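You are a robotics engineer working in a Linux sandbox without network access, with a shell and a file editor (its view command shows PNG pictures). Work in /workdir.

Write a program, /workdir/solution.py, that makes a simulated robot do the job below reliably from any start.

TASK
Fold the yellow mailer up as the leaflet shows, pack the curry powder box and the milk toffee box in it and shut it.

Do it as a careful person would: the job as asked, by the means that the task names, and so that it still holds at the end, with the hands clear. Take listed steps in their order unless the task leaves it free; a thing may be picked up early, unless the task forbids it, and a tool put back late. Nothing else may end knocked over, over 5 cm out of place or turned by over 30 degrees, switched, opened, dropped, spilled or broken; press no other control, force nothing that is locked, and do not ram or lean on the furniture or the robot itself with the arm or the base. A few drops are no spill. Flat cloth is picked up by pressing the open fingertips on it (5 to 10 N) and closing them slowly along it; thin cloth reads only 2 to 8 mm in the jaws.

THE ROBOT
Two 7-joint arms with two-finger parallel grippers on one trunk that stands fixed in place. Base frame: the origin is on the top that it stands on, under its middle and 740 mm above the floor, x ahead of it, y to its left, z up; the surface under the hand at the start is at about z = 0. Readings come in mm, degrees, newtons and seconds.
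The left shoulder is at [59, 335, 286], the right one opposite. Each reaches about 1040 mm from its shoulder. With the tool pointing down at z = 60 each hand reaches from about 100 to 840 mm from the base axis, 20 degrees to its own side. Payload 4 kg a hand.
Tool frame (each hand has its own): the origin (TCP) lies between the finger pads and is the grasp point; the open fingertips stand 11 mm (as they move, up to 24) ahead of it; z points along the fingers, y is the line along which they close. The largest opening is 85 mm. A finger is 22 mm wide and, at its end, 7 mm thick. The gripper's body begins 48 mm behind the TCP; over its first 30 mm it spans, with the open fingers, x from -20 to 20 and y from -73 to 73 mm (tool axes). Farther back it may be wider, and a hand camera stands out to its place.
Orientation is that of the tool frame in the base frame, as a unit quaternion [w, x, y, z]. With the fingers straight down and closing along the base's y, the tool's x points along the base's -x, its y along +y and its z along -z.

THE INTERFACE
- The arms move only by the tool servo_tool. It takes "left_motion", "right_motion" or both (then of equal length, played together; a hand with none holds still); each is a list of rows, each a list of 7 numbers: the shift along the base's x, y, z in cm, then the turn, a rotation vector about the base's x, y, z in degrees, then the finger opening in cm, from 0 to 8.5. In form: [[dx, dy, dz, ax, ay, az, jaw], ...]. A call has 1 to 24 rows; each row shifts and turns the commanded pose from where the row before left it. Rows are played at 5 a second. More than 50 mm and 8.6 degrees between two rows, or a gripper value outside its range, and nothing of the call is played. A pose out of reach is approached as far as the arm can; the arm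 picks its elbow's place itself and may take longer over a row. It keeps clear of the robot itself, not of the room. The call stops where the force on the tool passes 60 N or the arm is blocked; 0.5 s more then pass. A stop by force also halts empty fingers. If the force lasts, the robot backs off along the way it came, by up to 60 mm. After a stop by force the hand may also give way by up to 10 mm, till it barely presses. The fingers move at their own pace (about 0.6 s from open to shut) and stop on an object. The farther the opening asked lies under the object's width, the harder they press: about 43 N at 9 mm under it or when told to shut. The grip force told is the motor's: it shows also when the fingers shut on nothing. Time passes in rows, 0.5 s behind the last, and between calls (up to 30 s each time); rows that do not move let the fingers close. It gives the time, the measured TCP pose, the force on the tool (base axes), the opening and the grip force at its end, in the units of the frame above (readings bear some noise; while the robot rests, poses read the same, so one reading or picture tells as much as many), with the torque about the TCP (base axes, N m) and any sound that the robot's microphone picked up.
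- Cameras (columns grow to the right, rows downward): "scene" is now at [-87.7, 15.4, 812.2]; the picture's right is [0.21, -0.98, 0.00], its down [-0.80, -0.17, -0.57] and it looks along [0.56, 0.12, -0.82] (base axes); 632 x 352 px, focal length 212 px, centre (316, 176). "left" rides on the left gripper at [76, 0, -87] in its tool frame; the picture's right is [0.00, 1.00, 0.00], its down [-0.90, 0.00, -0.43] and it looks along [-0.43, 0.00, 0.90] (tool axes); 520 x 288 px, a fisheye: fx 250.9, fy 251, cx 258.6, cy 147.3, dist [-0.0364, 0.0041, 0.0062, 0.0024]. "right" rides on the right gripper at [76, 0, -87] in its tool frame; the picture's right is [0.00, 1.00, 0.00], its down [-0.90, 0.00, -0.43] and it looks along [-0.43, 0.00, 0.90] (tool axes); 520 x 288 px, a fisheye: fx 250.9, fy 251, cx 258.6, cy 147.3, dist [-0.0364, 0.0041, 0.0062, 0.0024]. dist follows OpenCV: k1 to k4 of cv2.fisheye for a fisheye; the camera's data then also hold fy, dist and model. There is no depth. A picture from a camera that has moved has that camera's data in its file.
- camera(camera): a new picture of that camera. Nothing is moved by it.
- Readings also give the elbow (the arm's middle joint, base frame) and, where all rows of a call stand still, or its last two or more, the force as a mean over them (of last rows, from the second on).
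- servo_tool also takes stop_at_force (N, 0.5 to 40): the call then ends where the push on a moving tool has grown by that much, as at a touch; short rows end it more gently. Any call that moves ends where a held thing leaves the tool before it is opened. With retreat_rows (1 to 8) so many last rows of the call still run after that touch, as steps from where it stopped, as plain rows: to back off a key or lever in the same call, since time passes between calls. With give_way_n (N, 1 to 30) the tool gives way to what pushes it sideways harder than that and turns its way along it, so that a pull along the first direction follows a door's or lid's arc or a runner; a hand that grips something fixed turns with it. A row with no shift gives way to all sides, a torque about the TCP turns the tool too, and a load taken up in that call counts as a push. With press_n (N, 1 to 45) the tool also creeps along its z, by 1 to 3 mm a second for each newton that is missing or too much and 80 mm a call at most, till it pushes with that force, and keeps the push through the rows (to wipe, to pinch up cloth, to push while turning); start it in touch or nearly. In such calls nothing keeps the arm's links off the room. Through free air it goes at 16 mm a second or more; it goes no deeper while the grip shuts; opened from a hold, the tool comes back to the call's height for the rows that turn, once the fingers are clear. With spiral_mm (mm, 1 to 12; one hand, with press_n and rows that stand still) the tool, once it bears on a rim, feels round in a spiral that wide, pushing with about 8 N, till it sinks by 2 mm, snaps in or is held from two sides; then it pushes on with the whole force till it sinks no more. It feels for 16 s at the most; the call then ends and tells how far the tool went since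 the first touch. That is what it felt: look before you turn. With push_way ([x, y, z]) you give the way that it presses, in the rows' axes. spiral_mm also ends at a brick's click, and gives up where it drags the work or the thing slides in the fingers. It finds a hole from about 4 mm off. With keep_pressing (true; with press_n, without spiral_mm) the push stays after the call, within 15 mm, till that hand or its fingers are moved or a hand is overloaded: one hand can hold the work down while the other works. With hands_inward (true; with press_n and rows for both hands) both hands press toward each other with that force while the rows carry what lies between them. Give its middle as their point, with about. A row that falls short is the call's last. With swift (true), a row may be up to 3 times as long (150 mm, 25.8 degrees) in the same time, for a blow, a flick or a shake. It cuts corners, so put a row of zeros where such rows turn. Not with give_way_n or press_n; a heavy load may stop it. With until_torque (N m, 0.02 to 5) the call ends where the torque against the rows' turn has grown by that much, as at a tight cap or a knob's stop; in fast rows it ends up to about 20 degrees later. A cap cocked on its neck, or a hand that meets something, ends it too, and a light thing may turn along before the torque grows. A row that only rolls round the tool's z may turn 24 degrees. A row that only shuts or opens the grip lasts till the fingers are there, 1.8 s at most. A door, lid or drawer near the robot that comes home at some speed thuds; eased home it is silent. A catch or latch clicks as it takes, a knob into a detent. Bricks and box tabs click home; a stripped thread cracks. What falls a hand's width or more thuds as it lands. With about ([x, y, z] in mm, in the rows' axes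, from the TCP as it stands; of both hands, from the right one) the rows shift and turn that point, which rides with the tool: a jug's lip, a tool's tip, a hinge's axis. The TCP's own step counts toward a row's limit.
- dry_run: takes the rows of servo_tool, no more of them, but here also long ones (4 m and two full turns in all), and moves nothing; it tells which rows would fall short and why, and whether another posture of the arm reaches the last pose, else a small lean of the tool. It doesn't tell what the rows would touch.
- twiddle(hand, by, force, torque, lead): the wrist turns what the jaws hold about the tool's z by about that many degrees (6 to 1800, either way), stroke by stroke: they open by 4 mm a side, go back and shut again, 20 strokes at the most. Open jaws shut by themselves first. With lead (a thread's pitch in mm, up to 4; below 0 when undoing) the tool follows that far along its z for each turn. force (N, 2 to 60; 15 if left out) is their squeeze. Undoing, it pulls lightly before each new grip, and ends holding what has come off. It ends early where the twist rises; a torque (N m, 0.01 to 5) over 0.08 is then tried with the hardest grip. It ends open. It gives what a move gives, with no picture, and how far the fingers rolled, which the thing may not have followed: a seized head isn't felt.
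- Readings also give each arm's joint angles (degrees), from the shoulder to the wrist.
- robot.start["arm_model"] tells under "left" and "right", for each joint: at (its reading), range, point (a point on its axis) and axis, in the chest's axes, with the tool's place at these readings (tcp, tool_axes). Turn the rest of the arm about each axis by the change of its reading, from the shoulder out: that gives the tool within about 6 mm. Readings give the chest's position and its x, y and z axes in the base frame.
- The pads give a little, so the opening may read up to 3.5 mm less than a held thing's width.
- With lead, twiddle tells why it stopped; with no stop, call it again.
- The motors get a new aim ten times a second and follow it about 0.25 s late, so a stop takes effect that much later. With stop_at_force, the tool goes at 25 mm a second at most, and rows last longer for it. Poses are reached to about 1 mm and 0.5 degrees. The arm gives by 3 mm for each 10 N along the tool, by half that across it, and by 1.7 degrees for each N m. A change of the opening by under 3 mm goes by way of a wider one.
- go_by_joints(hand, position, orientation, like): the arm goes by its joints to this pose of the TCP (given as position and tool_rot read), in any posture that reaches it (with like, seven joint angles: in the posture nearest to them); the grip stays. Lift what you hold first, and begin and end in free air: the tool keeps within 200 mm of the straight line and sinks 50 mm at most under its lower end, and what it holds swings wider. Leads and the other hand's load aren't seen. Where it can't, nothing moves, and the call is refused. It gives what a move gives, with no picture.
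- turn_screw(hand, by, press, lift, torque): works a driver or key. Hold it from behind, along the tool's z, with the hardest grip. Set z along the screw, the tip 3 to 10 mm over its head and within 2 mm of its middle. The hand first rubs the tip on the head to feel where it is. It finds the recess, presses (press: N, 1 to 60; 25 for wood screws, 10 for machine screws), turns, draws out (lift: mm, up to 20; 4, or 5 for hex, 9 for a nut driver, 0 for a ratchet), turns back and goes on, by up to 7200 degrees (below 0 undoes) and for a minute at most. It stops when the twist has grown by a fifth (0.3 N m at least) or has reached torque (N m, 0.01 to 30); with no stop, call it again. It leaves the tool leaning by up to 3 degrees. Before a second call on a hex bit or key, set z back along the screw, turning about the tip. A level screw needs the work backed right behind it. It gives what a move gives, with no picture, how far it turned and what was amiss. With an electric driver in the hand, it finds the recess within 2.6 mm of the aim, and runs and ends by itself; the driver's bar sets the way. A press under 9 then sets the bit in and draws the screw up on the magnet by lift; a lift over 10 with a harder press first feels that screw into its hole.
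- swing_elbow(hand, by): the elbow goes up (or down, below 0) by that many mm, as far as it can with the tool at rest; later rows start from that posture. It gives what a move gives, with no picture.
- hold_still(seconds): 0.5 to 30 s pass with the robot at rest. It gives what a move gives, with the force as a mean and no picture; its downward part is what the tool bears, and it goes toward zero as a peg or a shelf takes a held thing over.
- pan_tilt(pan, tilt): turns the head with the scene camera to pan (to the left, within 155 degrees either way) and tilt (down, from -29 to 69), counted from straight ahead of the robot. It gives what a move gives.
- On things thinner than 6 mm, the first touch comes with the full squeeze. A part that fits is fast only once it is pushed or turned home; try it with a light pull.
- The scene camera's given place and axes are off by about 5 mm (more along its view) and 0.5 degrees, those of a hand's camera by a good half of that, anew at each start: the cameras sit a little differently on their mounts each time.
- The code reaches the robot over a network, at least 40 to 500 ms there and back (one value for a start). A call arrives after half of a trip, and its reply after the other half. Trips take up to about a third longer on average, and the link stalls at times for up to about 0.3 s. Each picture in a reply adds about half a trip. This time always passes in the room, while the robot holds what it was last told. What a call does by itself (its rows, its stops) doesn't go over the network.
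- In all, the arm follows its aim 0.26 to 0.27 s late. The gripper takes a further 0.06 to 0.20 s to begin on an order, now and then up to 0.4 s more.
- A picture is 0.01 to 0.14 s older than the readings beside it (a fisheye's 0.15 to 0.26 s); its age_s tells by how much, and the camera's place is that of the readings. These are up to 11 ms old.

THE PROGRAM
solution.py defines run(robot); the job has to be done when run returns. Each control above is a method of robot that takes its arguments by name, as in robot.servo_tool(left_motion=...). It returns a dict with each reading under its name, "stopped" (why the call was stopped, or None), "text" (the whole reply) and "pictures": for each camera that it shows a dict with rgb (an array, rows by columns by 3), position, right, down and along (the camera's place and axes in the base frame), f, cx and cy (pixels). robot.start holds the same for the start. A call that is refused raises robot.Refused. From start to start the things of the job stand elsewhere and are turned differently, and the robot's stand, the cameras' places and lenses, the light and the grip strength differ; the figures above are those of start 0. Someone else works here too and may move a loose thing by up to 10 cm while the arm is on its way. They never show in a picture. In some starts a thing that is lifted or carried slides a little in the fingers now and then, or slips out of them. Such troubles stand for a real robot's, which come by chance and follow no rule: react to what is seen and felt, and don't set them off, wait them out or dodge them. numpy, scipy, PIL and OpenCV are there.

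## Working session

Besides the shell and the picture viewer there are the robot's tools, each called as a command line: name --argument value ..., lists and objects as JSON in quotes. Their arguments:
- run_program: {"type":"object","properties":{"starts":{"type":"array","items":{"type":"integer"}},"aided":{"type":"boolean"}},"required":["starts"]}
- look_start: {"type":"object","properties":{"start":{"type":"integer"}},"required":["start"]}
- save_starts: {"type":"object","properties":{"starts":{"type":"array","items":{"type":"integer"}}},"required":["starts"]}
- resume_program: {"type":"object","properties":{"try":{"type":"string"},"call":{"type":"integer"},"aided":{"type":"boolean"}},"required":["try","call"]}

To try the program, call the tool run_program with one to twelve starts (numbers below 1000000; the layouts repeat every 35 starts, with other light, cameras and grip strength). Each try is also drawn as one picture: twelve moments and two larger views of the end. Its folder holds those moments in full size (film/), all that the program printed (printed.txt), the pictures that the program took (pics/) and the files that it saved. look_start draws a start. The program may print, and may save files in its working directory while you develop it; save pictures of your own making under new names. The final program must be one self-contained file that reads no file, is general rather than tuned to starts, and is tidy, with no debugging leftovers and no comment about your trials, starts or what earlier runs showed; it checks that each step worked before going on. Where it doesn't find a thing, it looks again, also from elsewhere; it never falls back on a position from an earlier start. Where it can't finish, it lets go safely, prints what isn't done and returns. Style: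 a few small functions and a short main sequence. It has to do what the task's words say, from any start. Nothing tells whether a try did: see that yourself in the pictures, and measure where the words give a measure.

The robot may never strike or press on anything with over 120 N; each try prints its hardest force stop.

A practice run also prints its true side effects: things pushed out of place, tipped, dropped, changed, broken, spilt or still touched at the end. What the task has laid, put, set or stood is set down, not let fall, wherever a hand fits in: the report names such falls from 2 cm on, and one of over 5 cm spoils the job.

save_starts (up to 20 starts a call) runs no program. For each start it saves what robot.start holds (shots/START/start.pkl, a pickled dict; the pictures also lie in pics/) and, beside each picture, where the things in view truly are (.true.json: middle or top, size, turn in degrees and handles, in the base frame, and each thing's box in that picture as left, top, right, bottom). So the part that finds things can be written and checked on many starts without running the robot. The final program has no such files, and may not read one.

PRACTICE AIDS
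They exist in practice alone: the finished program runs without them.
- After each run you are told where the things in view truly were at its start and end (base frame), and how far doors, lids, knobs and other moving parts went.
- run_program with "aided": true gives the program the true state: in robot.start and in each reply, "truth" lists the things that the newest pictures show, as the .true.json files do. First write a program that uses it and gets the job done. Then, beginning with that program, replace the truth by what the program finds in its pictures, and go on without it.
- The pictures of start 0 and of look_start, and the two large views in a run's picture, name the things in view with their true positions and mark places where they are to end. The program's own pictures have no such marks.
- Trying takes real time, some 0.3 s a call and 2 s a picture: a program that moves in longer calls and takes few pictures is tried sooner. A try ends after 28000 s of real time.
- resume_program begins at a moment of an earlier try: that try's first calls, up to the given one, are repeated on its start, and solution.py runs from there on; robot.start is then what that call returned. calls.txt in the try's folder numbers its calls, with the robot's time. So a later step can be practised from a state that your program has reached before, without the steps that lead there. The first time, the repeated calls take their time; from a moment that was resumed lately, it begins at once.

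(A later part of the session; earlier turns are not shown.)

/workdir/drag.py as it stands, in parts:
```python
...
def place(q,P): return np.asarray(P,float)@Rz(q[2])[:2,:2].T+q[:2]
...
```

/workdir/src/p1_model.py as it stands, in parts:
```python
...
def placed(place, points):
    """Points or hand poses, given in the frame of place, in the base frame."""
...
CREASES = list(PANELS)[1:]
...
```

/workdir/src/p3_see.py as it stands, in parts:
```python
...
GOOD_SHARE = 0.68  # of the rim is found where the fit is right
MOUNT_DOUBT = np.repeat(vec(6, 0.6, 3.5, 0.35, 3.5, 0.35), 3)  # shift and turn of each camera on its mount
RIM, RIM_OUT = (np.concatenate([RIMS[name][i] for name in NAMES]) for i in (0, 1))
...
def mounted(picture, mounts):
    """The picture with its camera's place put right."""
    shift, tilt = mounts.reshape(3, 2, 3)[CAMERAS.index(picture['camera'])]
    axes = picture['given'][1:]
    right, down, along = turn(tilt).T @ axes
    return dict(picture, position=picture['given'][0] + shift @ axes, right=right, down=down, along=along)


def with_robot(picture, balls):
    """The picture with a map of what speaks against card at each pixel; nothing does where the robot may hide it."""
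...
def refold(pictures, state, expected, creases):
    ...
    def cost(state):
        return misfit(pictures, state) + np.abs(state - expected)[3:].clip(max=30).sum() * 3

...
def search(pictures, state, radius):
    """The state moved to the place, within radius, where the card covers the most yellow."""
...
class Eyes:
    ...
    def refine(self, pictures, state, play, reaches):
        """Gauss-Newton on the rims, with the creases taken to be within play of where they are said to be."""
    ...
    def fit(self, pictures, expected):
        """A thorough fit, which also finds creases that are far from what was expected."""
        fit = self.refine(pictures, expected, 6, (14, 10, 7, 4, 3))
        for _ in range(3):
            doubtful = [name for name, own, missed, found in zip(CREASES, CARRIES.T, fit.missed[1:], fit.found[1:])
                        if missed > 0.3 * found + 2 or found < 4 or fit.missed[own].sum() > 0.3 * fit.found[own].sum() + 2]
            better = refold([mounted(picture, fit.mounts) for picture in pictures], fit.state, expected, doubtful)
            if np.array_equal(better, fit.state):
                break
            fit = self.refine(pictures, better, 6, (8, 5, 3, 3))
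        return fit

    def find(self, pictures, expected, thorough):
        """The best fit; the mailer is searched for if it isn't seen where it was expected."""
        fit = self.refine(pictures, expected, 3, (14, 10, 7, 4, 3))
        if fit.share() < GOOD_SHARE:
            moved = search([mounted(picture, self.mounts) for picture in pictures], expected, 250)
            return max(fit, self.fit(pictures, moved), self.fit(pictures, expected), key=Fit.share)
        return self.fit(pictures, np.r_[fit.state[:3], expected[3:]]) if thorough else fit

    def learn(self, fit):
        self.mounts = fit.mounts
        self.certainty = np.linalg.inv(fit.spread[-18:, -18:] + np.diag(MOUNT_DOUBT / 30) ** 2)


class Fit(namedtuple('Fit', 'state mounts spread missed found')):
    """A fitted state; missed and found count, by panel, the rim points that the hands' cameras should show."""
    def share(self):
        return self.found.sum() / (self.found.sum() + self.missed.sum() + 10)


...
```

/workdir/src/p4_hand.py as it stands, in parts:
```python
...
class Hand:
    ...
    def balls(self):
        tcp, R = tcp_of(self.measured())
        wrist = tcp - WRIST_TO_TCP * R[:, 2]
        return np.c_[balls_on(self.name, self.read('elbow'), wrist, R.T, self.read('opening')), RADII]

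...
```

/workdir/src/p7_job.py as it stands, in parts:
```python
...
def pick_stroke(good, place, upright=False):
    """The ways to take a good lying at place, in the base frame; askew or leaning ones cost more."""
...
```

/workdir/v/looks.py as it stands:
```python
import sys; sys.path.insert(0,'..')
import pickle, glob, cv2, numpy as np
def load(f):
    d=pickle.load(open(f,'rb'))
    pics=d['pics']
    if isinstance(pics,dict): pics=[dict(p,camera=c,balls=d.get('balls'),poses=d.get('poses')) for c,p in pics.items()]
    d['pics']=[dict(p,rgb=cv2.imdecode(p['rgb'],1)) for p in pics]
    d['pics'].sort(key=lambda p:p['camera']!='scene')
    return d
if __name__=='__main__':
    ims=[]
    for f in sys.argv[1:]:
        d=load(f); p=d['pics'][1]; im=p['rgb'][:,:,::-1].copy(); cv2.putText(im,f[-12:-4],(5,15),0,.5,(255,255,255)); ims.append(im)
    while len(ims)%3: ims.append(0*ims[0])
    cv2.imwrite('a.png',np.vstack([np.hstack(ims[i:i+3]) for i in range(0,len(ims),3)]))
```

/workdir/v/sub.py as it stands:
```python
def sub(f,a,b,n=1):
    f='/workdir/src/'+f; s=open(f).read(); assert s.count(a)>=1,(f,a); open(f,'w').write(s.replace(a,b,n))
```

```bash
cd /workdir; cat src/p7_job.py src/p8_main.py src/dev.py; cat sm.sh lg.sh
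```

```text
# ---------------------------------------------------------------- the goods

def pick_stroke(good, place, upright=False):
    """The ways to take a good lying at place, in the base frame; askew or leaning ones cost more."""
    options = [(turned, askew, lean, aside) for turned in (0, 180)
               for askew in ((0,) if upright else range(-24, 25, 8))
               for lean in ((0,) if upright else range(-50, 51, 10)) for aside in ((0,) if upright else (-6, 0, 6))]
    poses = [at(0, 0, 2 + abs(lean) / 6 + abs(aside) / 2, *spun(vec(lean, aside), askew), turned + askew, good.width)
             for turned, askew, lean, aside in options]
    ways = [[with_jaw(pose, 85), pose + 40 * UP] for pose in poses]
    return Stroke(placed(place, ways), [askew ** 2 / 3 + lean ** 2 / 15 + aside ** 2 * 3 for _, askew, lean, aside in options])


def best_pick(job, good, place, upright=False, hands=HANDS):
    """The cost, the hand and the pose, in the base frame, of the best way to take a good lying at place."""
    ways = pick_stroke(good, place, upright)
    options = [(ways.best(job.room, hand, ORIGIN, PARKED[OTHER[hand]]), hand) for hand in hands]
    (cost, _, way, _), hand = min(options, key=lambda option: option[0][0])
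    return cost, job.hands[hand], with_jaw(way[0], good.width)


def holds_good(hand, good):
    return abs(hand.read('opening') - good.width) < 6


def pick_up(job, good, upright=False):
    """Take a good and lift it just off the table. Gives the hand and its pose, in the base frame, at the grasp."""
    for _ in range(5):
        cost, hand, pose = best_pick(job, good, job.goods[good], upright)
        if cost > TOO_TIGHT:
            raise Trouble(f'the {good.name} is out of reach')
        hand.travel(placed(inverse(job.place), with_jaw(pose, 85) + 70 * UP))
        if job.find_good(good, hand) > 15:
            continue
        pose = best_pick(job, good, job.goods[good], upright, [hand.name])[2]
        local = placed(inverse(job.place), pose)
        hand.travel(with_jaw(local, 85) + 30 * UP)
        hand.move(with_jaw(local, 85), step=10, stop_at_force=10)
        if hand.pose()[2] < with_jaw(local, 85)[2] + 3:
            hand.grip(good.width - 12, 5)
            hand.shift(12 * Z)
            if holds_good(hand, good):
                hand.loaded = True
                return hand, pose
            hand.touch(12)
            hand.grip(85)
        hand.shift(50 * Z)
    raise Trouble(f'the {good.name} could not be picked up')


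def release(hand, good, depth):
    """Open the fingers a little and draw them up."""
    hand.grip(good.width + 9, 4)
    hand.loaded = False
    hand.shift(depth * Z)


def check_held(job, hand, good):
    if not holds_good(hand, good):
        hand.loaded = False
        job.goods[good] = hand.measured()[[0, 1, 5]]
        hand.shift(40 * Z)
        job.find_good(good, hand)
        raise Trouble(f'the {good.name} slipped out of the fingers')


def free_spot(job, hand, good, pose, zone):
    """The pose, in the base frame, of a spot clear of the zone that a straight, low way leads to."""
    room, spots = job.room, GROUND[::3, ::3].reshape(-1, 3)
    spots = spots[(np.minimum(lookup(room.inside, spots), lookup(room.from_things, spots)) > 65) & (norm(spots - pose[:3]) < 600)]
    standing = placed(job.place, card_balls(job.folds)[:, :3] * (1, 1, 0))[:-1]
    others = [np.r_[place[:2] + 25 * heading(way), 0] for other, place in job.goods.items() if other != good for way in ANY_WAY]
    standing = cKDTree(np.r_[standing, np.reshape(others, (-1, 3)), [(9999, 0, 0)]])
    lines = pose[:3] * (1, 1, 0) + (spots - pose[:3] * (1, 1, 0))[:, None] * np.linspace(0, 1, 12)[:, None]
    tight = np.minimum(standing.query(lines)[0] - 60, np.minimum(lookup(room.inside, lines), lookup(room.from_things, lines)) - 40)
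    apart = np.minimum(cKDTree(zone * (1, 1, 0)).query(spots)[0], standing.query(spots)[0])
    cost = norm(spots[:, :2] - pose[:2]) / 4 + np.maximum(0, 160 - apart) + shortage(apart - 85)
    cost += shortage(tight - tight[:, :1].clip(max=15) + 15).max(-1)
    few, turns = np.argsort(cost)[:150], np.arange(-90, 91, 30)
    there = placed(np.c_[np.zeros((7, 2)), turns], pose * (0, 0, 1, 1, 1, 1, 1))[:, None] + np.pad(spots[few], ((0, 0), (0, 4)))
    _, slack, twist = clearance(room, hand.name, np.linspace(pose, there, 5)[1:])
    cost = cost[few] + np.abs(turns)[:, None] / 3 + shortage(np.minimum(slack, 150 - np.abs(np.unwrap(twist, period=360, axis=0)))).max(0)
    upright = [there * (1, 1, 1, 0, 0, 1, 1) + at(0, 0, 0, camera=camera) for camera in (0, 180)]
    cost += shortage(np.max([clearance(room, name, poses)[1] for name in HANDS for poses in upright], 0) - 10)
    return there[np.unravel_index(cost.argmin(), cost.shape)]


def put_aside(job, good, zone):
    """Move a good, just over the table, to a spot clear of the zone where a hand can take it straight from above."""
    hand, pose = pick_up(job, good)
    there = free_spot(job, hand, good, pose, zone)
    hand.move(placed(inverse(job.place), np.r_[there[:6], hand.jaw]) + 12 * UP, step=25)
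    check_held(job, hand, good)
    hand.touch(18, 4)
    job.goods[good] = there[[0, 1, 5]]
    release(hand, good, 45)


def pack_layout(good, folds):
    strokes = [stroke(1, [at(good.set_at, 3, z, camera=270, jaw=good.width) for z in (85, 5)])]
    if good.pushed_to:
        strokes += [stroke(1, [at(x - good.width / 2 - 7, 3, 10, camera=270) for x in (good.set_at - 8, good.pushed_to)])]
    return [Scene(None, strokes)], swept(folds)


def lower_into_box(hand, floor):
    """Lower a held good to the floor; where one end meets a wall, move away from that and try again."""
    for _ in range(6):
        hand.touch(hand.pose()[2] - floor + 6, 3)
        if hand.pose()[2] < floor + 20:
            return True
        torque = placed((0, 0, -hand.job.place[2]), hand.read('ft_torque'))
        hand.shift(8 * Z)
        hand.shift(-3 * np.sign(torque[0]) * Y)
    return False


def pack_good(job, good, hand, place, nudge=None):
    """Set a good down across the box, as near its side as the hand fits in, and push it on to make room."""
    hand = pick_up(job, good, upright=True)[0]
    hand.travel(np.r_[place[0, :6], hand.jaw])
    check_held(job, hand, good)
    if not lower_into_box(hand, place[1, 2]):
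        raise Trouble(f'the {good.name} did not go into the box')
    job.goods[good] = hand.measured()[[0, 1, 5]]
    release(hand, good, 85)
    if nudge is not None:
        hand.travel(nudge[0] + 40 * UP)
        hand.move(nudge[0], nudge[1], step=10, stop_at_force=8)
        hand.shift(vec(-5, 0, 70))
    job.view(hand)
    job.find_good(good, hand)
    if (np.abs(placed(inverse(job.place), job.goods[good])[:2]) > (65, 20)).any():
        raise Trouble(f'the {good.name} is not in the box')
    del job.goods[good]


# ---------------------------------------------------------------- the job

Step = namedtuple('Step', 'name layout act parts')
EARS = [(name, s) for name in ('front ear', 'back ear') for s in SIDES]


def next_step(folds, goods):
    """The first step of the leaflet that is still to do, with the parts that need it."""
    def wall_down(wall):
        return folds[wall] < 55 and max(folds[f'{wall} ear', s] for s in SIDES) < 45

    loose = [s for s in SIDES if not locked(folds, s)]
    steps = (
        Step('folding the front wall', front_layout, fold_front, SIDES if wall_down('front') else ()),
        Step('lifting the lid', lid_layout, lift_lid, SIDES if folds['back'] < 22 else ()),
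        Step('folding the back wall', back_layout, fold_back, SIDES if wall_down('back') else ()),
        Step('folding an ear', ear_layout, fold_ear, [ear for ear in EARS if folds[ear] < 62 and folds['outer', ear[1]] < 15]),
        Step('locking a side', roll_layout, roll_side, [s for s in loose if folds['outer', s] >= 15]),
        Step('raising a side', side_layout, raise_side, loose),
        Step('packing', pack_layout, pack_good, list(goods)[:1]),
        Step('bending a wing', wing_layout, bend_wing, [s for s in SIDES if folds['wing', s] < 82]),
        Step('bending the tuck flap', tuck_layout, bend_tuck, SIDES if folds['tuck'] < 35 else ()),
        Step('shutting the lid', shut_layout, shut_lid, [1] if folds['back'] + folds['lid'] < 172 else ()))
    return next((step for step in steps if step.parts), None)


class Job:
    """The robot, and what is known of the room, the mailer and the goods."""

    def __init__(self, robot):
        self.robot, self.reading = robot, robot.start
        self.place, self.folds, self.goods = ORIGIN, dict.fromkeys(CREASES, 0.0), {}
        everywhere = np.ones(GROUND.shape[:2], bool)
        self.room = Room(everywhere, TALL * everywhere)
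        self.hands, self.eyes = {name: Hand(self, name) for name in HANDS}, Eyes()

    def picture(self, camera):
        taken = with_colours(self.robot.camera(camera=camera)['pictures'][camera], camera)
        return with_robot(mounted(taken, self.eyes.mounts), np.concatenate([hand.balls() for hand in self.hands.values()]))

    def look_round(self):
        pictures = []
        for pan in (-55, 55, 0):
            self.robot.pan_tilt(pan=pan, tilt=58)
            pictures.append(self.picture('scene'))
        return pictures + [self.picture(hand) for hand in HANDS]

    def nearest_hand(self):
        return min(self.hands.values(), key=lambda hand: norm(SHOULDER[hand.name][:2] - self.place[:2]))

    def survey(self):
        """Map the room and find the mailer and the goods."""
        pictures = [self.picture('scene')]
        self.park()
        pictures += self.look_round()
        self.room, self.place = map_room(pictures, []), search(pictures, np.zeros(3 + len(CREASES)), 2000)[:3]
        self.look(self.nearest_hand())
        pictures = [mounted(picture, self.eyes.mounts) for picture in pictures]
        self.goods = {good: self.hunt(good, pictures) for good in GOODS}
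        self.room = map_room(pictures, self.goods.values())

    def hunt(self, good, pictures):
        """Find a good anywhere on the table; if the pictures don't show it, look again with the arms elsewhere."""
        bearings = []
        for hand in (None, *self.hands.values(), *self.hands.values()):
            if hand:
                self.view(hand, bearings, 260)
                bearings.append(hand.pose()[5])
                pictures = self.look_round()
            scores, places = map(np.array, zip(*(locate_good(good, picture, vec(400, 0), 800) for picture in pictures)))
            scores *= lookup(self.room.inside, places) > -20
            votes = (norm(places[:, None, :2] - places[:, :2]) < 50) @ scores ** 2 + scores / 100
            if votes.max() > 0.25:
                return places[votes.argmax()]
        raise Trouble(f'the {good.name} was not found')

    def find_good(self, good, hand):
        """Look for a good with a hand's camera, else all round. Gives how far it is from where it was thought to be."""
        expected = self.goods[good]
        score, self.goods[good] = locate_good(good, self.picture(hand.name), expected, 250)
        if score > 0.5:
            return norm(self.goods[good][:2] - expected[:2])
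        self.park()
        self.goods[good] = self.hunt(good, self.look_round())
        return np.inf

    def view(self, hand, unlike=(), distance=190):
        """Bring a hand's camera over the mailer, if possible at another bearing than these."""
        ways = stroke(1, [at(0, 0, 0, 0, -15, jaw=85)], ANY_WAY, (40, 30))
        x, _, z = tool_axes(ways.ways[:, 0])
        poses = ways.ways[:, 0] + np.pad(vec(0, 10, 20) - distance * z, ((0, 0), (0, 4)))
        cost = ways.cost + view_cost(self.folds, poses[:, :3] + 76 * x - 98 * z)
        cost += sum(4 * np.maximum(0, 110 - np.abs(wrap(poses[:, 5] - other))) for other in unlike)
        if not hand.other.busy:
            hand.other.park()
        views = Stroke(poses[:, None], cost, card_balls(self.folds))
        hand.travel(views.best(self.room, hand.name, self.place, hand.other.balls())[2][0])

    def look(self, hand):
        """See where the mailer lies and how it is folded. Doubts and surprises call for more views."""
        expected, pictures, bearings = np.r_[self.place, list(self.folds.values())], [], []
        for count in range(1, 6):
            self.view(hand, bearings)
            bearings.append(hand.pose()[5])
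            pictures += [self.picture(camera) for camera in (hand.name, 'scene') if camera != 'scene' or count in (1, 4)]
            if count < 3 and hand.name not in self.eyes.tried and not hand.other.busy:
                continue
            fit = self.eyes.find(pictures, expected, thorough=not hand.other.busy)
            surprise = np.abs(fit.state - expected)[3:].max() > 20
            if fit.share() > GOOD_SHARE - 0.04 * (count - 1) and not (surprise and count == 1):
                break
            if fit.share() > 0.4:
                self.place = fit.state[:3]
        else:
            raise Trouble('the mailer was not recognised')
        self.eyes.learn(fit)
        self.eyes.tried |= {hand.name} if count >= 3 else set()
        self.place, self.folds = fit.state[:3], dict(zip(CREASES, fit.state[3:]))
        return norm(fit.state[:2] - expected[:2]) + 2 * abs(fit.state[2] - expected[2])

    def park(self):
        for hand in self.hands.values():
            hand.park()

    def drag(self, hand, hold, start, goal):
        """Drag the flat blank under two fingertips."""
        start, goal = placed(inverse(self.place), placed([start, goal], hold))
        lead = (goal - start) * FLAT_SLIP / 2
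        hand.travel(start - lead + 14 * UP)
        hand.touch(30)
        hand.press(12, rows=2)
        hand.move(goal + lead + (hand.pose()[2] - goal[2]) * UP, step=10, press_n=12, push_way=DOWN)

    def slide(self, path):
        """Move the mailer along the first part of path, as far as one hold allows."""
        flat, turning = self.folds['front'] <= 50, abs(path[1, 2] - path[0, 2]) > 4
        holds = mover(self.folds, turning)
        if flat:
            path = path[:max(2, (np.abs(path[:5, 2] - path[0, 2]).cumsum() < 9).sum())]
        cost = np.array([[holds.own_cost(self.room, hand, place)[0] for place in path] for hand in HANDS])
        cost = np.maximum.accumulate(cost, 1)[:, 1:] - 100 * np.arange(len(path) - 1)[:, None]
        index, last, way = np.unravel_index(cost.argmin(), cost.shape)
        hand, hold, path = self.hands[HANDS[index]], holds.ways[way, 0], path[:last + 2]
        if flat:
            self.drag(hand, hold, path[0], path[-1])
        else:
            pinch_front(hand, hold)
            hand.move(*placed(inverse(self.place), placed(path[1:], hold)), step=20)
            hand.grip(50)
        self.place, hand.busy = path[-1], False
        hand.shift(50 * Z)
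        self.look(hand)

    def clear_goods(self, zone):
        for good, place in list(self.goods.items()):
            if norm(zone[:, :2] - place[:2]).min() < 80:
                put_aside(self, good, zone)

    def workers(self, step):
        """The hands that may do a step. A good to be packed is first brought to where one can take it from above."""
        if step.act is not pack_good:
            return HANDS
        good = step.parts[0]
        if best_pick(self, good, self.goods[good], upright=True)[0] > 200:
            put_aside(self, good, placed(self.place, card_rim(self.folds)))
        return [best_pick(self, good, self.goods[good], upright=True)[1].name]

    def settle(self, step, failed_at):
        """Bring the mailer to where a part of the step can be worked on. Gives that part, the hand and its poses."""
        layouts = {part: step.layout(part, self.folds) for part in step.parts}
        _, goal, part, worker = find_station(self.room, self.place, self.folds, layouts, self.workers(step), failed_at)
        points = layouts[part][1]

        def judge(place):
            cost, ways = arrange(self.room, step.layout(part, self.folds)[0], worker, place)
            return cost + shortage(card_slack(self.room, place[None], points)[0]), ways

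        best, ways = judge(goal)
        needed = placed(goal, np.r_[points[points[:, 2] < 30], np.concatenate(ways)[:, :3]])
        for _ in range(25):
            off = norm(goal[:2] - self.place[:2]) + 2 * abs(wrap(goal[2] - self.place[2]))
            cost, ways = judge(self.place)
            if off < 15 or off < 45 and cost < best + MOVE_COST:
                self.clear_goods(needed)
                return part, self.hands[worker], ways
            path, rim = find_path(self.room, self.place, goal, self.folds), card_rim(self.folds)
            self.clear_goods(np.concatenate([needed, *(placed(place, rim[rim[:, 2] < 30]) for place in path)]))
            self.slide(path)
        raise Trouble('the mailer would not move to where there is room')

    def let_go(self):
        """Take the hands off the card; a good that is still held is set down beside the box."""
        for hand in self.hands.values():
            if hand.loaded:
                self.put_back(hand)
            hand.let_go()

    def put_back(self, hand):
        good = min(self.goods, key=lambda good: abs(good.width - hand.read('opening')))
        pose = best_pick(self, good, self.goods[good], hands=[hand.name])[2]
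        hand.shift(max(0, 90 - hand.pose()[2]) * Z)
        hand.go(np.r_[pose[:6], hand.jaw] + 30 * UP)
        hand.touch(36, 4)
        release(hand, good, 45)

    def attempt(self, step, failed_at):
        """Do a step on one of its parts, and look at the outcome."""
        hand = self.nearest_hand()
        try:
            part, hand, ways = self.settle(step, failed_at)
            if hand.name not in self.eyes.tried:
                self.look(hand)
            step.act(self, part, hand, *ways)
        except (Trouble, self.robot.Refused) as trouble:
            print(f'{step.name}: {trouble}')
        self.let_go()
        self.look(hand)

    def work(self):
        """Go through the steps; one that is not seen to have worked is done again, if need be at another place."""
        failed_at = {}
        while step := next_step(self.folds, self.goods):
            failures = failed_at.setdefault((step.name, *step.parts), [])
            if len(failures) == 5:
                raise Trouble(f'{step.name} did not work')
            self.attempt(step, failures)
            failures.append(self.place)


def run(robot):
    job = Job(robot)
    try:
        job.survey()
        job.work()
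    except (Trouble, robot.Refused) as trouble:
        print('Not finished:', trouble)
    try:
        job.let_go()
        job.park()
    except (Trouble, robot.Refused) as trouble:
        print('The hands are not parked:', trouble)


# ================================================================ DEV ONLY
import pickle, sys, time, traceback, builtins
np.set_printoptions(precision=0, suppress=True, linewidth=200)
_log = open('log.txt', 'w')
def print(*a): _log.write(' '.join(' '.join(map(str, a)).split()).replace('[ ', '[').replace('. ', ' ').replace('.]', ']') + '\n'); _log.flush()
TN = {'front wall': 'front', 'back wall': 'back', 'lid': 'lid', 'tuck flap': 'tuck'}
for _s, _w in ((1, 'right'), (-1, 'left')):
    TN.update({f'{_w} {a}': (b, _s) for a, b in (('front ear', 'front ear'), ('back ear', 'back ear'), ('outer wall', 'outer'), ('wall top', 'top'), ('inner wall', 'inner'), ('lid wing', 'wing'))})
def short(k): return {'front': 'F', 'back': 'B', 'lid': 'L', 'tuck': 'T'}[k] if isinstance(k, str) else ''.join(w[0] for w in k[0].split()) + '+-'[k[1] < 0]
class Spy:
    def __init__(s, r):
        s.r = r; s.start = r.start; s.n = 0; s.T = {}; s.shown = {}; s.job = None; s.seen = {}; s.note(r.start); s.lastm = None; s.pics = []; s.looked = {}
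    def note(s, r):
        if 'truth' not in r: return
        s.seen = {t['name']: t for t in r.get('truth', [])}; s.T.update(s.seen)
    def tfolds(s, seen=None):
        return {TN[n[14:]]: t['now'] for n, t in (s.seen if seen is None else seen).items() if n[14:] in TN and n.startswith('yellow') and 'now' in t}
    def tplace(s, n='yellow mailer'):
        m = s.T[n]; return vec(*m['centre'][:2], m['yaw'])
    def __getattr__(s, name):
        f = getattr(s.r, name)
        if not callable(f) or name == 'Refused': return f
        def call(**kw):
            try: r = f(**kw)
            except s.r.Refused as e: print('   refused', name, str(e)[:80]); raise
            s.n += 1; s.note(r)
            if name == 'dry_run' and 'short' in r['text']: print('   dry:', r['text'][:110])
            if name in ('camera', 'dry_run'): return r
            fr = sys._getframe(1); names = []
            while fr and len(names) < 8: names.append(fr.f_code.co_name); fr = fr.f_back
            names = [n for n in names if n not in ('move', 'shift', '<lambda>', 'call', 'swing', 'follow', 'go')]
            j = s.job; old = j.reading; j.reading = r
            o = f"{s.n} {names[0]}"
            for h in HANDS:
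                if h + '_motion' in kw or kw.get('hand') == h:
                    H = j.hands[h]; jw = H.jaw; H.jaw = min(85, float(H.read('opening'))); p = H.pose(); H.jaw = jw
                    o += f" {h[0].upper()}{p[:3]}" + (f"{np.r_[p[3:5], wrap(p[5])]}" if names[0] == 'travel' else f" f{H.force()}") + (f" j{p[6]:.1f}" if .5 < p[6] < 84 else '')
            j.reading = old; ch = ''
            for k, v in s.tfolds().items():
                if abs(v - s.shown.get(k, 0)) > 2: s.shown[k] = v; ch += f' {short(k)}={v:.0f}'
            m = s.seen.get('yellow mailer')
            if m:
                e = placed(inverse(j.place), vec(*m['centre'])); e = np.r_[e[:2], wrap(m['yaw'] - j.place[2]), m['tilt']]
                if s.lastm is None or np.abs(e - s.lastm).max() > 1.6: ch += f' m{e}'; s.lastm = e
            if ch or names[0] not in ('travel', 'park', 'grip', 'pry', 'lift_lid', 'press', 'raise_elbow') or VERBOSE or 'stopped in' in r['text'] and 'limit' in r['text']: print(o, '|' + ch)
            for l in r['text'].split('\n'):
                if l.strip() and not l.startswith(('time:', 'left_', 'right_', 'chest', 'head pan', 'left joints', 'right joints', 'stops so far', 'hardest')) and 'as much as was asked' not in l and 'touch' not in l[:40] and 'left the tool' not in l and name != 'swing_elbow': print('   >>', l[:150])
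            return r
        return call
VERBOSE, STOP, FAILS = False, 99, 2
def pack_pic(p): return {k: v for k, v in dict(p, rgb=cv2.imencode('.png', p['rgb'])[1], **dict(zip(('position', 'right', 'down', 'along'), p['given']))).items() if k not in ('red', 'yellow', 'bright', 'chroma', 'open_chroma', 'hidden', 'against')}
_picture, _look, _find, _survey, _learn = Job.picture, Job.look, Job.find_good, Job.survey, Eyes.learn
def picture(job, camera):
    p = _picture(job, camera); spy = job.robot; spy.looked.update(spy.seen)
    spy.pics.append(dict(pack_pic(p), balls={h: H.balls() for h, H in job.hands.items()}, poses={h: H.measured() for h, H in job.hands.items()})); return p
def learn(eyes, fit): eyes.last = fit; _learn(eyes, fit)
def look(job, hand):
    spy = job.robot; spy.pics, spy.looked = [], {}; before = dict(place=job.place, folds=dict(job.folds)); t = time.process_time(); aided = 'yellow mailer' in spy.T
    try: out = _look(job, hand)
    finally: pickle.dump(dict(before, pics=spy.pics, tplace=spy.tplace() if aided else job.place, tfolds=spy.tfolds(spy.looked) if aided else job.folds, tilt=spy.T['yellow mailer']['tilt'] if aided else 0), open(f'look{spy.n:04d}.pkl', 'wb'))
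    tf = spy.tfolds(spy.looked); e = placed(inverse(job.place), spy.tplace() * (1, 1, 0)) + (0, 0, wrap(spy.tplace()[2] - job.place[2])) if aided else ORIGIN; spy.lastm = np.r_[e, 0]
    wrong = ' '.join(f'!{short(k)}={v:.0f}' for (k, u), fixed in zip(job.folds.items(), settled(job.eyes.last.state)) for v in [tf.get(k, u)] if abs(v - u) > (5 if isinstance(k, str) else 15 if fixed else 10))
    print(spy.n, 'LOOK', job.place, ' '.join(f'{short(k)}={v:.0f}' for k, v in job.folds.items() if abs(v) > 5), '| v%d s%.2f %ds e(%.1f,%.1f,%.1f)' % (sum(p['camera'] != 'scene' for p in spy.pics), job.eyes.last.share(), time.process_time() - t, *e), wrong, '!PLACE' * int(norm(e[:2]) > 3 or abs(e[2]) > 1.5))
    return out
def find_good(job, good, hand):
    spy = job.robot; spy.pics = []; d = _find(job, good, hand); t = spy.tplace(good.name) if good.name in spy.T else job.goods[good]
    pickle.dump(dict(pics={hand.name: spy.pics[0]}, good=good.name, tplace=t), open(f'good{spy.n:03d}.pkl', 'wb'))
    print(spy.n, 'GOOD', good.name[:5], job.goods[good], 'M', placed(inverse(job.place), job.goods[good])[:2], 'moved %.0f' % d, 'e(%.1f,%.1f)' % tuple(placed(inverse(t), job.goods[good])[:2])); return d
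def survey(job):
    _survey(job); print('SURVEY', job.place, *job.goods.values(), *[job.robot.tplace(g.name) for g in GOODS if g.name in job.robot.T])
Job.picture, Job.look, Job.find_good, Job.survey, Eyes.learn = picture, look, find_good, survey, learn
_settle = Job.settle
def settle(job, step, failed_at):
    if len(failed_at) >= FAILS or step.name == STOP: raise SystemExit
    save(job); t = time.process_time(); out = _settle(job, step, failed_at); save(job)
    print(f'{job.robot.n} AT', step.name.split()[0][:4], step.name.split()[-1], job.place, out[0] if not isinstance(out[0], Good) else '', out[1].name, *[w[0][3:6] for w in out[2]], f't={job.reading["time"]:.0f} cpu={time.process_time()-t:.0f}'); return out
def save(job):
    pickle.dump(dict(n=job.robot.n, place=job.place, folds=job.folds, goods={g.name: p for g, p in job.goods.items()}, room=(job.room.table, job.room.heights), jaws={h: H.jaw for h, H in job.hands.items()}, T=job.robot.T, mounts=(job.eyes.mounts, job.eyes.certainty, job.eyes.tried)), open(f'state{job.robot.n:03d}.pkl', 'wb'))
Job.settle = settle
_init, _run = Job.__init__, run
def init(job, robot):
    _init(job, robot); robot.job = job
    if RESUME:
        S = pickle.load(open(RESUME, 'rb')); robot.n = S['n']; robot.T = {**S['T'], **robot.T}
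        job.place, job.folds, job.room = S['place'], S['folds'], Room(*S['room']); job.goods = {g: S['goods'][g.name] for g in GOODS if g.name in S['goods']}; robot.shown = dict(job.folds)
        if S['mounts'] is not None: job.eyes.mounts, job.eyes.certainty, job.eyes.tried = S['mounts']
        for h, H in job.hands.items(): H.jaw = S['jaws'][h]
        job.survey = lambda: None
Job.__init__ = init
def run(robot):
    try: _run(Spy(robot))
    except SystemExit: pass
    except Exception: _log.write(traceback.format_exc()); _log.flush()
    print('END cpu', round(time.process_time()))
# summary of a log
grep -E "^===|AT |^[a-zA-Z]|>>|dry:" runs/$1/log.txt | cut -c1-${2:-150}
# lg.sh run from to [width]
awk -v a=$2 -v b=$3 '{n=$1+0; if(n>0) c=n; if(c>=a && c<=b) print}' runs/$1/log.txt | grep -v " pry " | cut -c1-${4:-120}
```

```bash
cd /workdir/v; cat ev.py; cat sub.py; ls ../runs | tail -32 | tr '\n' ' '; df -h /workdir | tail -1
```

```text
import sys,time,os; os.environ['OMP_NUM_THREADS']=os.environ['OPENBLAS_NUM_THREADS']='1'; sys.path.insert(0,'..')
from solution import *
from builtins import print
from looks import load, glob
cv2.setNumThreads(1)
def prep(d): return [with_robot(with_colours(p,p['camera']),np.concatenate(list(p['balls'].values()))) for p in d['pics']]
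def draw(pics,state,eyes,name,scale=2):
    ims=[]
    for p in pics:
        p=mounted(p,eyes.mounts); R,sh=frames_of(state); idx,pts,out=visible_rim(p,R,sh); off,s=find_edges(p,pts,out,3)
        im=p['rgb'][:,:,::-1].copy(); im[p['hidden']>0]=im[p['hidden']>0]*.7+(60,0,0); k=scale*(2 if p['camera']=='scene' else 1); im=cv2.resize(im,None,fx=k,fy=k,interpolation=cv2.INTER_CUBIC); uv=(project(p,pts)+.5)*k-.5
        for u,si,o in zip(uv,s,off):
            if np.abs(u).max()<5000: cv2.circle(im,tuple(np.rint(u).astype(int)),1,(200,200,200) if np.isnan(si) else (255,0,0) if si>.18 and abs(o)<2 else (0,0,255),-1)
        if p['camera']=='scene':
            c=np.median(uv,0).astype(int); im=cv2.getRectSubPix(im,(260*scale,288*scale),(int(c[0]),int(c[1])))
        ims.append(im)
    im=np.hstack(ims[:2]); 
    if name: cv2.imwrite(name,im)
    return im
def files(run): return sorted(glob.glob(f'../runs/{run}/look*.pkl'),key=lambda f:int(f.split('look')[1][:-4]))
def evaluate(run,show=(),upto=9999,truthstart=False,quiet=False):
    eyes=Eyes(); last=None; E=[]; ims=[]
    for f in files(run):
        n=int(f.split('look')[1][:-4])
        if n>upto: break
        d=load(f)
        if d.get('tilt',0)>5: continue
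        pics=prep(d); tf={**d['folds'],**d['tfolds']}
        true=np.r_[d['tplace'],[tf[k] for k in CREASES]]; exp=np.r_[d['place'],[d['folds'][k] for k in CREASES]]
        if last is not None: exp=np.where(np.abs(exp-last[0])<1e-6,last[1],exp)
        exp[2]=true[2]+wrap(exp[2]-true[2])
        t=time.process_time()
        if norm(exp[:2]-true[:2])+2*abs(exp[2]-true[2])>25 and truthstart: exp[:3]=true[:3]+(3,-3,1.5)
        th=min(q[2] for q in d['pics'][0]['poses'].values())>75; fit=eyes.find(pics,exp,th); fit.share()>GOOD_SHARE and eyes.learn(fit); st,sd,share=fit.state,np.sqrt(np.diag(fit.spread)),fit.share(); last=true,st; e=st-true
        for s in SIDES: e[SLOT['inner',s]]+=e[SLOT['top',s]]; e[SLOT['top',s]]=0
        e[3:][settled(st)&settled(true)]=0
        known=np.r_[1,1,1,[k in d['tfolds'] for k in CREASES]]>0; e[~known]=0; E.append(e)
        bad=[f'{short(k)}:{true[3+i]:.0f}>{st[3+i]:.0f}({exp[3+i]:.0f},{sd[3+i]:.0f})' for i,k in enumerate(CREASES) if abs(e[3+i])>(4 if k in('front','back','lid') else 8)]
        if not quiet or bad or norm(e[:2])>2.5 or abs(e[2])>1.3 or share<GOOD_SHARE: print(n,d['pics'][1]['camera'][0]+'hT'[int(th)],'%.1f %.1f %.1f'%tuple(e[:3]),'s%.2f'%share,'%.1fs'%(time.process_time()-t),*bad,flush=True)
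        if n in show: ims.append(draw(pics,st,eyes,None))
    if ims: cv2.imwrite('a.png',np.vstack(ims))
    E=np.array(E); np.set_printoptions(precision=1); print(run,len(E),'rms',np.sqrt((E**2).mean(0)),'\n mounts',eyes.mounts)
if __name__=='__main__':
    a=sys.argv[1:]; show=[int(x) for x in a if x.isdigit()]
    for run in a:
        if '_' in run: evaluate(run,show,max(show) if show else 9999,quiet='q' in a)
def sub(f,a,b,n=1):
    f='/workdir/src/'+f; s=open(f).read(); assert s.count(a)>=1,(f,a); open(f,'w').write(s.replace(a,b,n))
071_start12 071_start25 072_start12 073_start12 074_start12 074_start19 074_start24 074_start25 074_start3 075_start12 076_start12 077_start12 077_start19 077_start24 077_start25 078_start3 079_start19 079_start24 079_start25 079_start4 080_start1 080_start10 080_start11 080_start13 080_start15 080_start18 080_start2 080_start22 080_start31 080_start32 080_start5 080_start7 /dev/vda        252G  3.2G   78G   4% /
```

```bash
cd /workdir/v; ls ../runs/079_start4/look* | sed 's/.*look//' | tr '\n' ' '; cat looks.py; time python ev.py 079_start4 q 552 628 680 2>&1 | tail -25
```

```text
0056.pkl 0070.pkl 0086.pkl 0127.pkl 0141.pkl 0157.pkl 0212.pkl 0226.pkl 0242.pkl 0265.pkl 0285.pkl 0304.pkl 0338.pkl 0355.pkl 0377.pkl 0393.pkl 0414.pkl 0428.pkl 0444.pkl 0464.pkl 0480.pkl 0522.pkl 0536.pkl 0552.pkl 0583.pkl 0612.pkl 0628.pkl 0650.pkl 0664.pkl 0680.pkl 0702.pkl import sys; sys.path.insert(0,'..')
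import pickle, glob, cv2, numpy as np
def load(f):
    d=pickle.load(open(f,'rb'))
    pics=d['pics']
    if isinstance(pics,dict): pics=[dict(p,camera=c,balls=d.get('balls'),poses=d.get('poses')) for c,p in pics.items()]
    d['pics']=[dict(p,rgb=cv2.imdecode(p['rgb'],1)) for p in pics]
    d['pics'].sort(key=lambda p:p['camera']!='scene')
    return d
if __name__=='__main__':
    ims=[]
    for f in sys.argv[1:]:
        d=load(f); p=d['pics'][1]; im=p['rgb'][:,:,::-1].copy(); cv2.putText(im,f[-12:-4],(5,15),0,.5,(255,255,255)); ims.append(im)
    while len(ims)%3: ims.append(0*ims[0])
    cv2.imwrite('a.png',np.vstack([np.hstack(ims[i:i+3]) for i in range(0,len(ims),3)]))
56 lT 2.3 -1.7 0.3 s0.92 0.8s
70 lT 2.2 -2.2 -0.2 s0.90 1.5s
86 lh 2.7 -1.9 -0.3 s0.82 0.1s
127 lT 2.3 -1.4 -0.3 s0.87 2.2s
141 lT 1.8 -2.1 0.6 s0.88 3.1s
157 lh 1.7 -1.9 0.7 s0.91 0.1s
212 lT 1.6 -2.2 -0.3 s0.87 3.3s
242 lh 1.6 -2.3 0.3 s0.81 0.1s
265 lT 1.8 -1.9 0.3 s0.82 3.8s
338 lT 1.4 -2.1 0.1 s0.87 2.9s
355 lh 0.9 -1.8 0.1 s0.51 12.0s
377 lT 1.9 -1.6 0.0 s0.81 7.9s
414 lT 1.5 -1.2 0.4 s0.86 7.9s F:80>71(90,0) fe+:84>-1(91,1) fe-:71>-1(-42,2)
428 lT 2.6 -1.2 0.0 s0.89 1.4s F:89>72(71,0) fe+:84>-0(-1,2) fe-:71>-1(-1,2)
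444 lh 1.7 -1.0 0.2 s0.50 12.4s fe+:84>98(-0,2) fe-:71>-1(-1,6)
480 lh 1.2 -0.7 0.3 s0.50 12.3s be+:89>78(90,2)
552 lh 2.6 -1.5 -0.1 s0.62 21.6s B:91>74(88,2) L:-10>15(4,3) be+:89>78(90,2) w+:-0>9(0,3) fe-:71>18(68,6) be-:90>78(90,6) w-:-1>66(-0,6)
628 lh 1.6 -1.5 -0.1 s0.69 18.4s w-:-1>42(-0,6)
650 lT 2.0 -1.1 -0.4 s0.85 5.2s fe+:89>78(78,6)
664 lT 1.9 -1.3 -0.1 s0.86 5.1s fe+:89>78(78,6)
680 lh 2.3 -1.8 0.3 s0.75 17.8s fe-:70>24(69,6) w-:-1>48(-0,6)
079_start4 30 rms [ 1.9  1.6  0.3  3.6  3.2  4.7  2.6 22.2  3.2  2.5  0.6  0.   0.9 26.1  2.5 17.2  1.   0.   1.2] 
 mounts [  2.6  -0.7 -15.5  -0.2   0.3  -0.3   1.4   1.7   2.5  -0.   -0.2  -0.1   1.1   1.3  -1.9  -0.    0.2   0.3]
real	3m10.896s
user	2m59.078s
sys	0m0.930s
```

View /workdir/v/a.png

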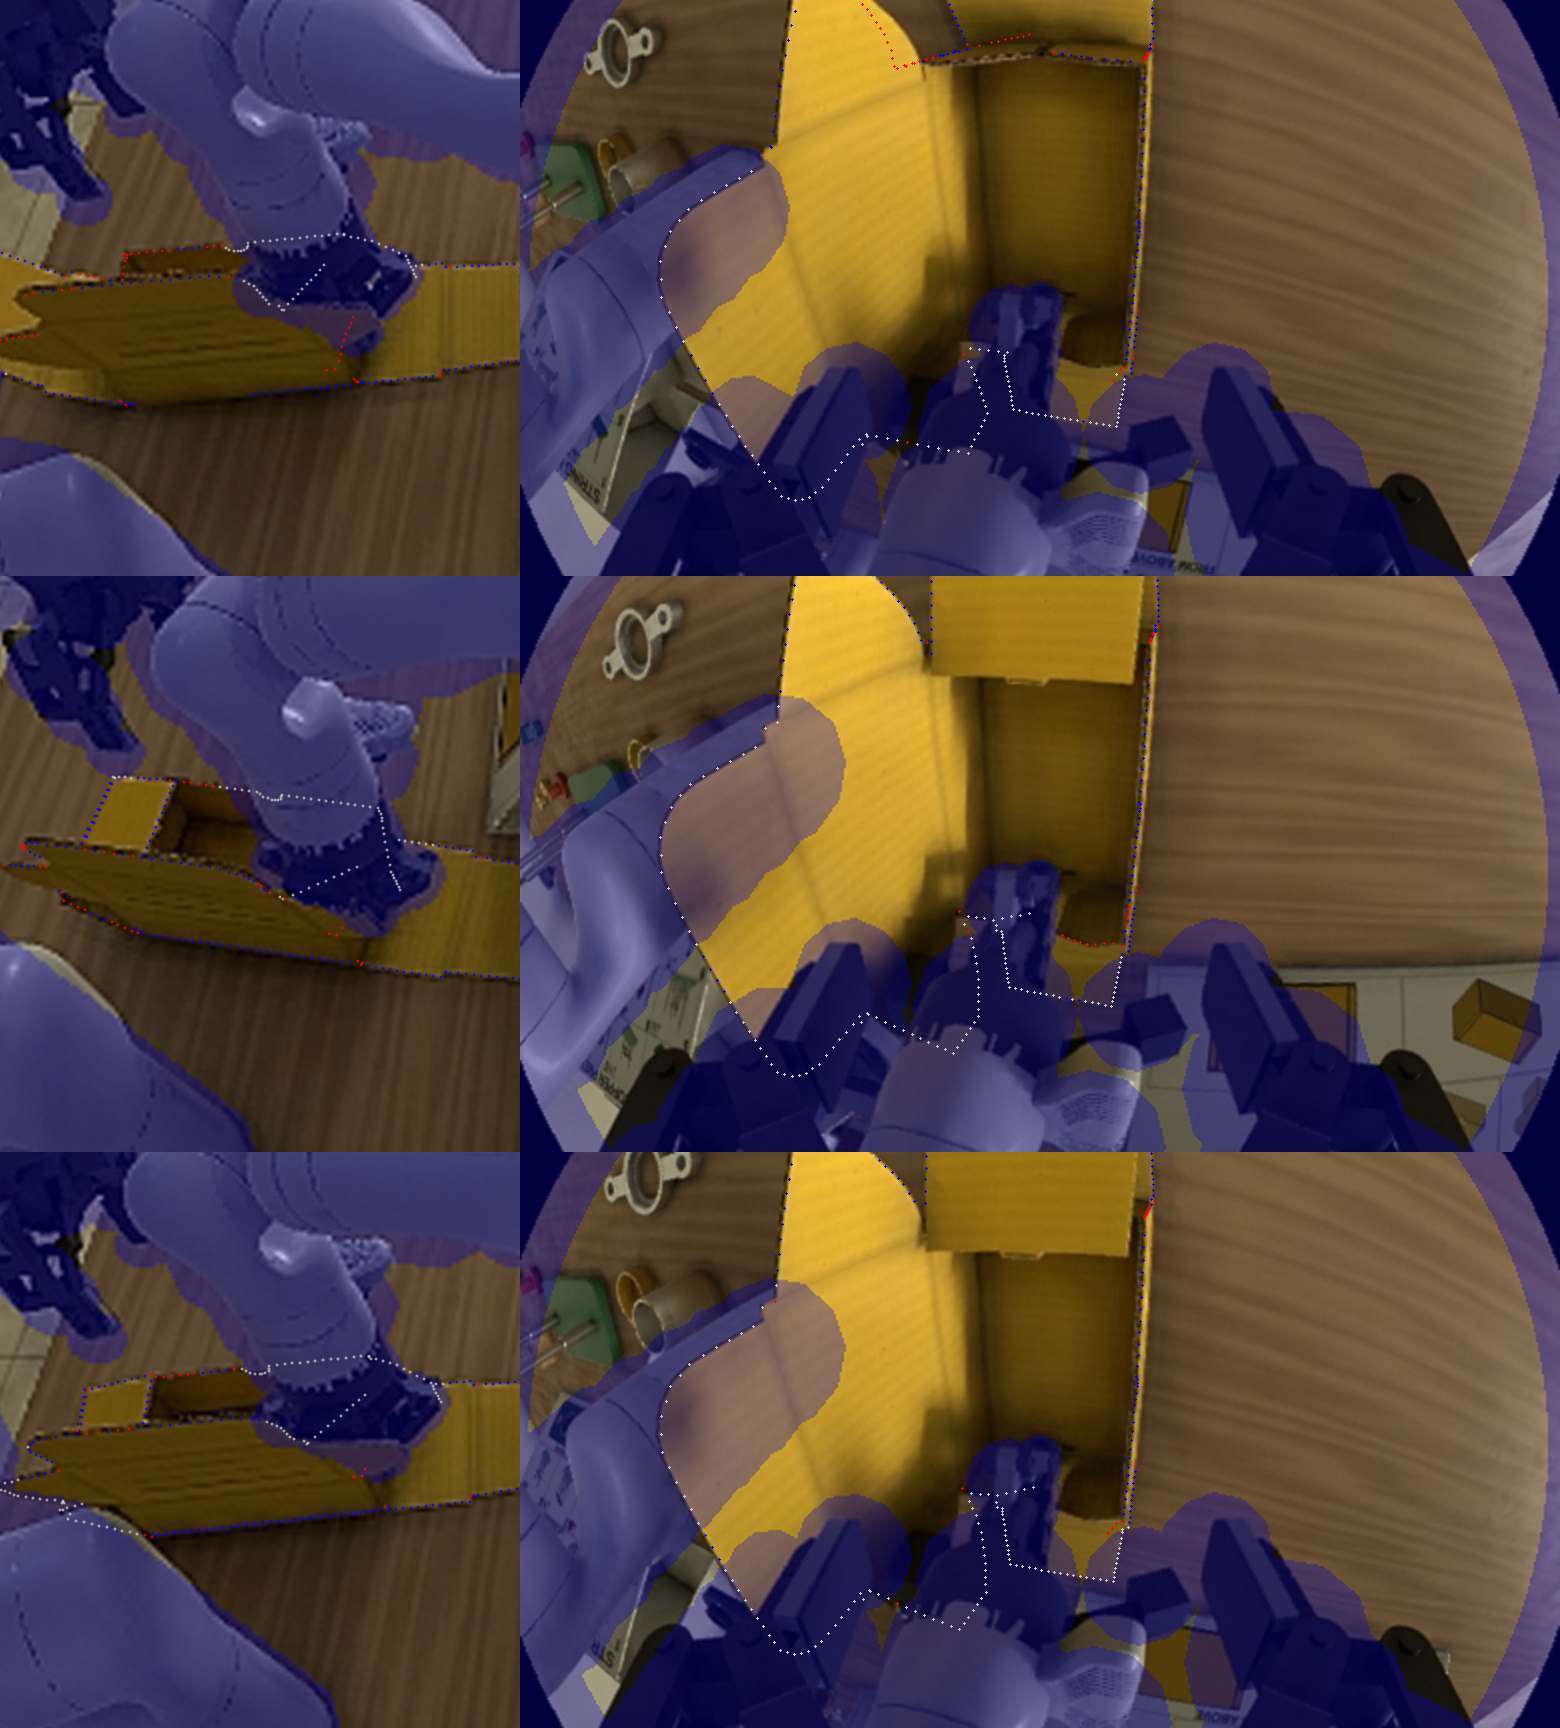

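```bash
cd /workdir/v; cat > e1.py <<'E'
from sub import sub
sub('p3_see.py', "clip(max=30).sum() * 3", "clip(max=30).sum() * 10")
sub('p3_see.py', '''        """The best fit; the mailer is searched for if it isn't seen where it was expected."""
        fit = self.refine(pictures, expected, 3, (14, 10, 7, 4, 3))
        if fit.share() < GOOD_SHARE:
            moved = search([mounted(picture, self.mounts) for picture in pictures], expected, 250)
            return max(fit, self.fit(pictures, moved), self.fit(pictures, expected), key=Fit.share)
        return self.fit(pictures, np.r_[fit.state[:3], expected[3:]]) if thorough else fit
''', '''        """The best fit; the mailer is searched for if it isn't seen where it was expected."""
        def fit_from(place):
            state = np.r_[place[:3], expected[3:]]
            return self.fit(pictures, state) if thorough else self.refine(pictures, state, 4, REACHES)

        near = self.refine(pictures, expected, 3, REACHES)
        fit = fit_from(near.state if near.share() > 0.5 else expected)
        if fit.share() < GOOD_SHARE:
            other = fit_from(search([mounted(picture, self.mounts) for picture in pictures], expected, 250))
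            fit = other if other.share() > fit.share() + 0.05 else fit
        return fit
''')
sub('p3_see.py', "self.refine(pictures, expected, 6, (14, 10, 7, 4, 3))", "self.refine(pictures, expected, 6, REACHES)")
sub('p3_see.py', "MOUNT_DOUBT =", "REACHES = (14, 10, 7, 4, 3)  # how far from the model's rim the true one is looked for, round by round\nMOUNT_DOUBT =")
sub('p7_job.py', '''        return with_robot(mounted(taken, self.eyes.mounts), np.concatenate([hand.balls() for hand in self.hands.values()]))
''', '''        balls = [hand.balls() for hand in self.hands.values()]
        if self.packed:
            balls.append(placed(self.place, CONTENTS))
        return with_robot(mounted(taken, self.eyes.mounts), np.concatenate(balls))
''')
sub('p7_job.py', "dict.fromkeys(CREASES, 0.0), {}\n", "dict.fromkeys(CREASES, 0.0), {}\n        self.packed = False  # something lies in the box\n")
sub('p7_job.py', "    del job.goods[good]\n", "    del job.goods[good]\n    job.packed = True\n")
sub('p7_job.py', "def pick_stroke(", "CONTENTS = np.array([(x, y, 8, 20) for x in range(-60, 61, 24) for y in (-26, 0, 26)])  # as balls\n\n\ndef pick_stroke(")
sub('p7_job.py', "folds['wing', s] < 82", "folds['wing', s] < 75")
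sub('p7_job.py', "if fit.share() > GOOD_SHARE - 0.04 * (count - 1) and", "if fit.share() > GOOD_SHARE - 0.04 * (count - 1) - 0.1 * hand.other.busy and")
sub('dev.py', "robot.shown = dict(job.folds)", "robot.shown = dict(job.folds); job.packed = len(job.goods) < 2")
E
python e1.py; cd ..; ./b.sh False; cd v; (python ev.py 079_start4 074_start3 q > o1.txt 2>&1 &); (python ev.py 074_start25 079_start25 q > o2.txt 2>&1 &) ; sleep 200; cat o1.txt o2.txt
```

```text
56 lT 2.3 -1.7 0.3 s0.92 1.1s
70 lT 2.2 -2.2 -0.2 s0.90 2.4s
86 lh 2.7 -1.9 -0.3 s0.82 0.2s
127 lT 2.3 -1.4 -0.3 s0.87 3.5s
141 lT 1.8 -2.1 0.6 s0.89 4.7s
157 lh 1.7 -1.9 0.7 s0.91 0.2s
212 lT 1.6 -2.2 -0.2 s0.86 4.7s
242 lh 1.5 -2.3 0.3 s0.81 0.2s
265 lT 1.8 -1.9 0.3 s0.81 5.6s
338 lT 1.5 -2.2 0.1 s0.85 1.0s
355 lh 1.0 -1.8 0.1 s0.46 2.5s
377 lT 1.9 -1.7 0.0 s0.81 4.0s
414 lT 1.6 -1.3 0.4 s0.82 4.0s F:80>71(90,0)
428 lT 2.6 -1.2 0.0 s0.84 1.0s F:89>72(71,0) fe-:71>79(78,3)
444 lh 1.7 -1.1 0.2 s0.44 2.4s F:89>72(72,4)
464 lT 2.3 -1.1 0.2 s0.86 3.2s F:89>71(72,0) fe-:71>80(79,4)
480 lh 1.2 -0.9 0.3 s0.46 2.6s F:89>71(71,4) fe-:71>80(80,4)
522 lT 2.0 -1.3 0.1 s0.85 4.2s F:88>72(71,0) fe-:71>82(80,2)
536 lT 1.8 -1.4 -0.1 s0.88 3.1s F:89>72(72,0) fe-:71>82(82,3)
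552 lh 3.5 -0.8 0.0 s0.68 2.2s B:91>85(88,2) L:-10>0(4,3) fe-:71>82(82,4)
628 lh 1.6 -1.4 -0.1 s0.65 2.4s
680 lh 2.3 -1.4 0.2 s0.64 2.7s
702 lT 2.2 -1.1 -0.1 s0.86 1.8s
079_start4 31 rms [2.  1.5 0.3 7.7 1.5 2.3 2.4 3.3 1.1 1.6 0.6 0.  0.7 5.  1.2 1.7 1.  0.  1. ] 
 mounts [  2.4  -0.7 -15.4  -0.2   0.3  -0.3   1.3   1.7   2.5  -0.   -0.2  -0.1   1.2   1.2  -1.9  -0.1   0.2   0.3]
27 lh 2.8 -1.2 0.2 s0.83 0.2s
65 lT 2.9 -1.4 -0.1 s0.85 4.0s
372 lh -0.3 -0.6 -0.6 s0.56 2.3s
471 lh -0.3 -1.0 -0.1 s0.50 2.4s B:88>83(88,2) L:-4>5(11,2) w+:-0>30(31,4)
685 lh 0.2 -0.7 -0.3 s0.62 2.3s
074_start3 35 rms [0.9 1.  0.3 0.8 1.  1.9 1.9 1.3 0.9 5.3 0.2 0.  0.3 2.1 0.6 0.8 0.7 0.  0.8] 
 mounts [ 4.4 -7.8 -6.5 -0.1 -0.4  0.  -2.3 -1.2  2.6 -0.1 -0.2  0.1 -2.5  0.5 -2.8 -0.1  0.  -0.1]
312 lh -1.6 -0.1 0.2 s0.59 2.5s
553 rT -0.5 -0.1 -0.1 s0.79 4.0s F:90>85(88,0)
563 lh -1.2 1.0 -0.0 s0.77 0.2s F:90>85(85,0)
756 lT -0.3 -0.3 0.1 s0.61 6.8s
791 lT -0.7 -0.5 0.3 s0.61 5.2s
803 lT -0.9 0.6 0.2 s0.65 5.4s
815 lh -1.1 0.2 0.1 s0.56 2.3s
847 lh -1.3 -0.4 0.1 s0.65 2.5s
915 lT -16.8 5.3 0.2 s0.72 2.1s L:52>68(49,3)
```

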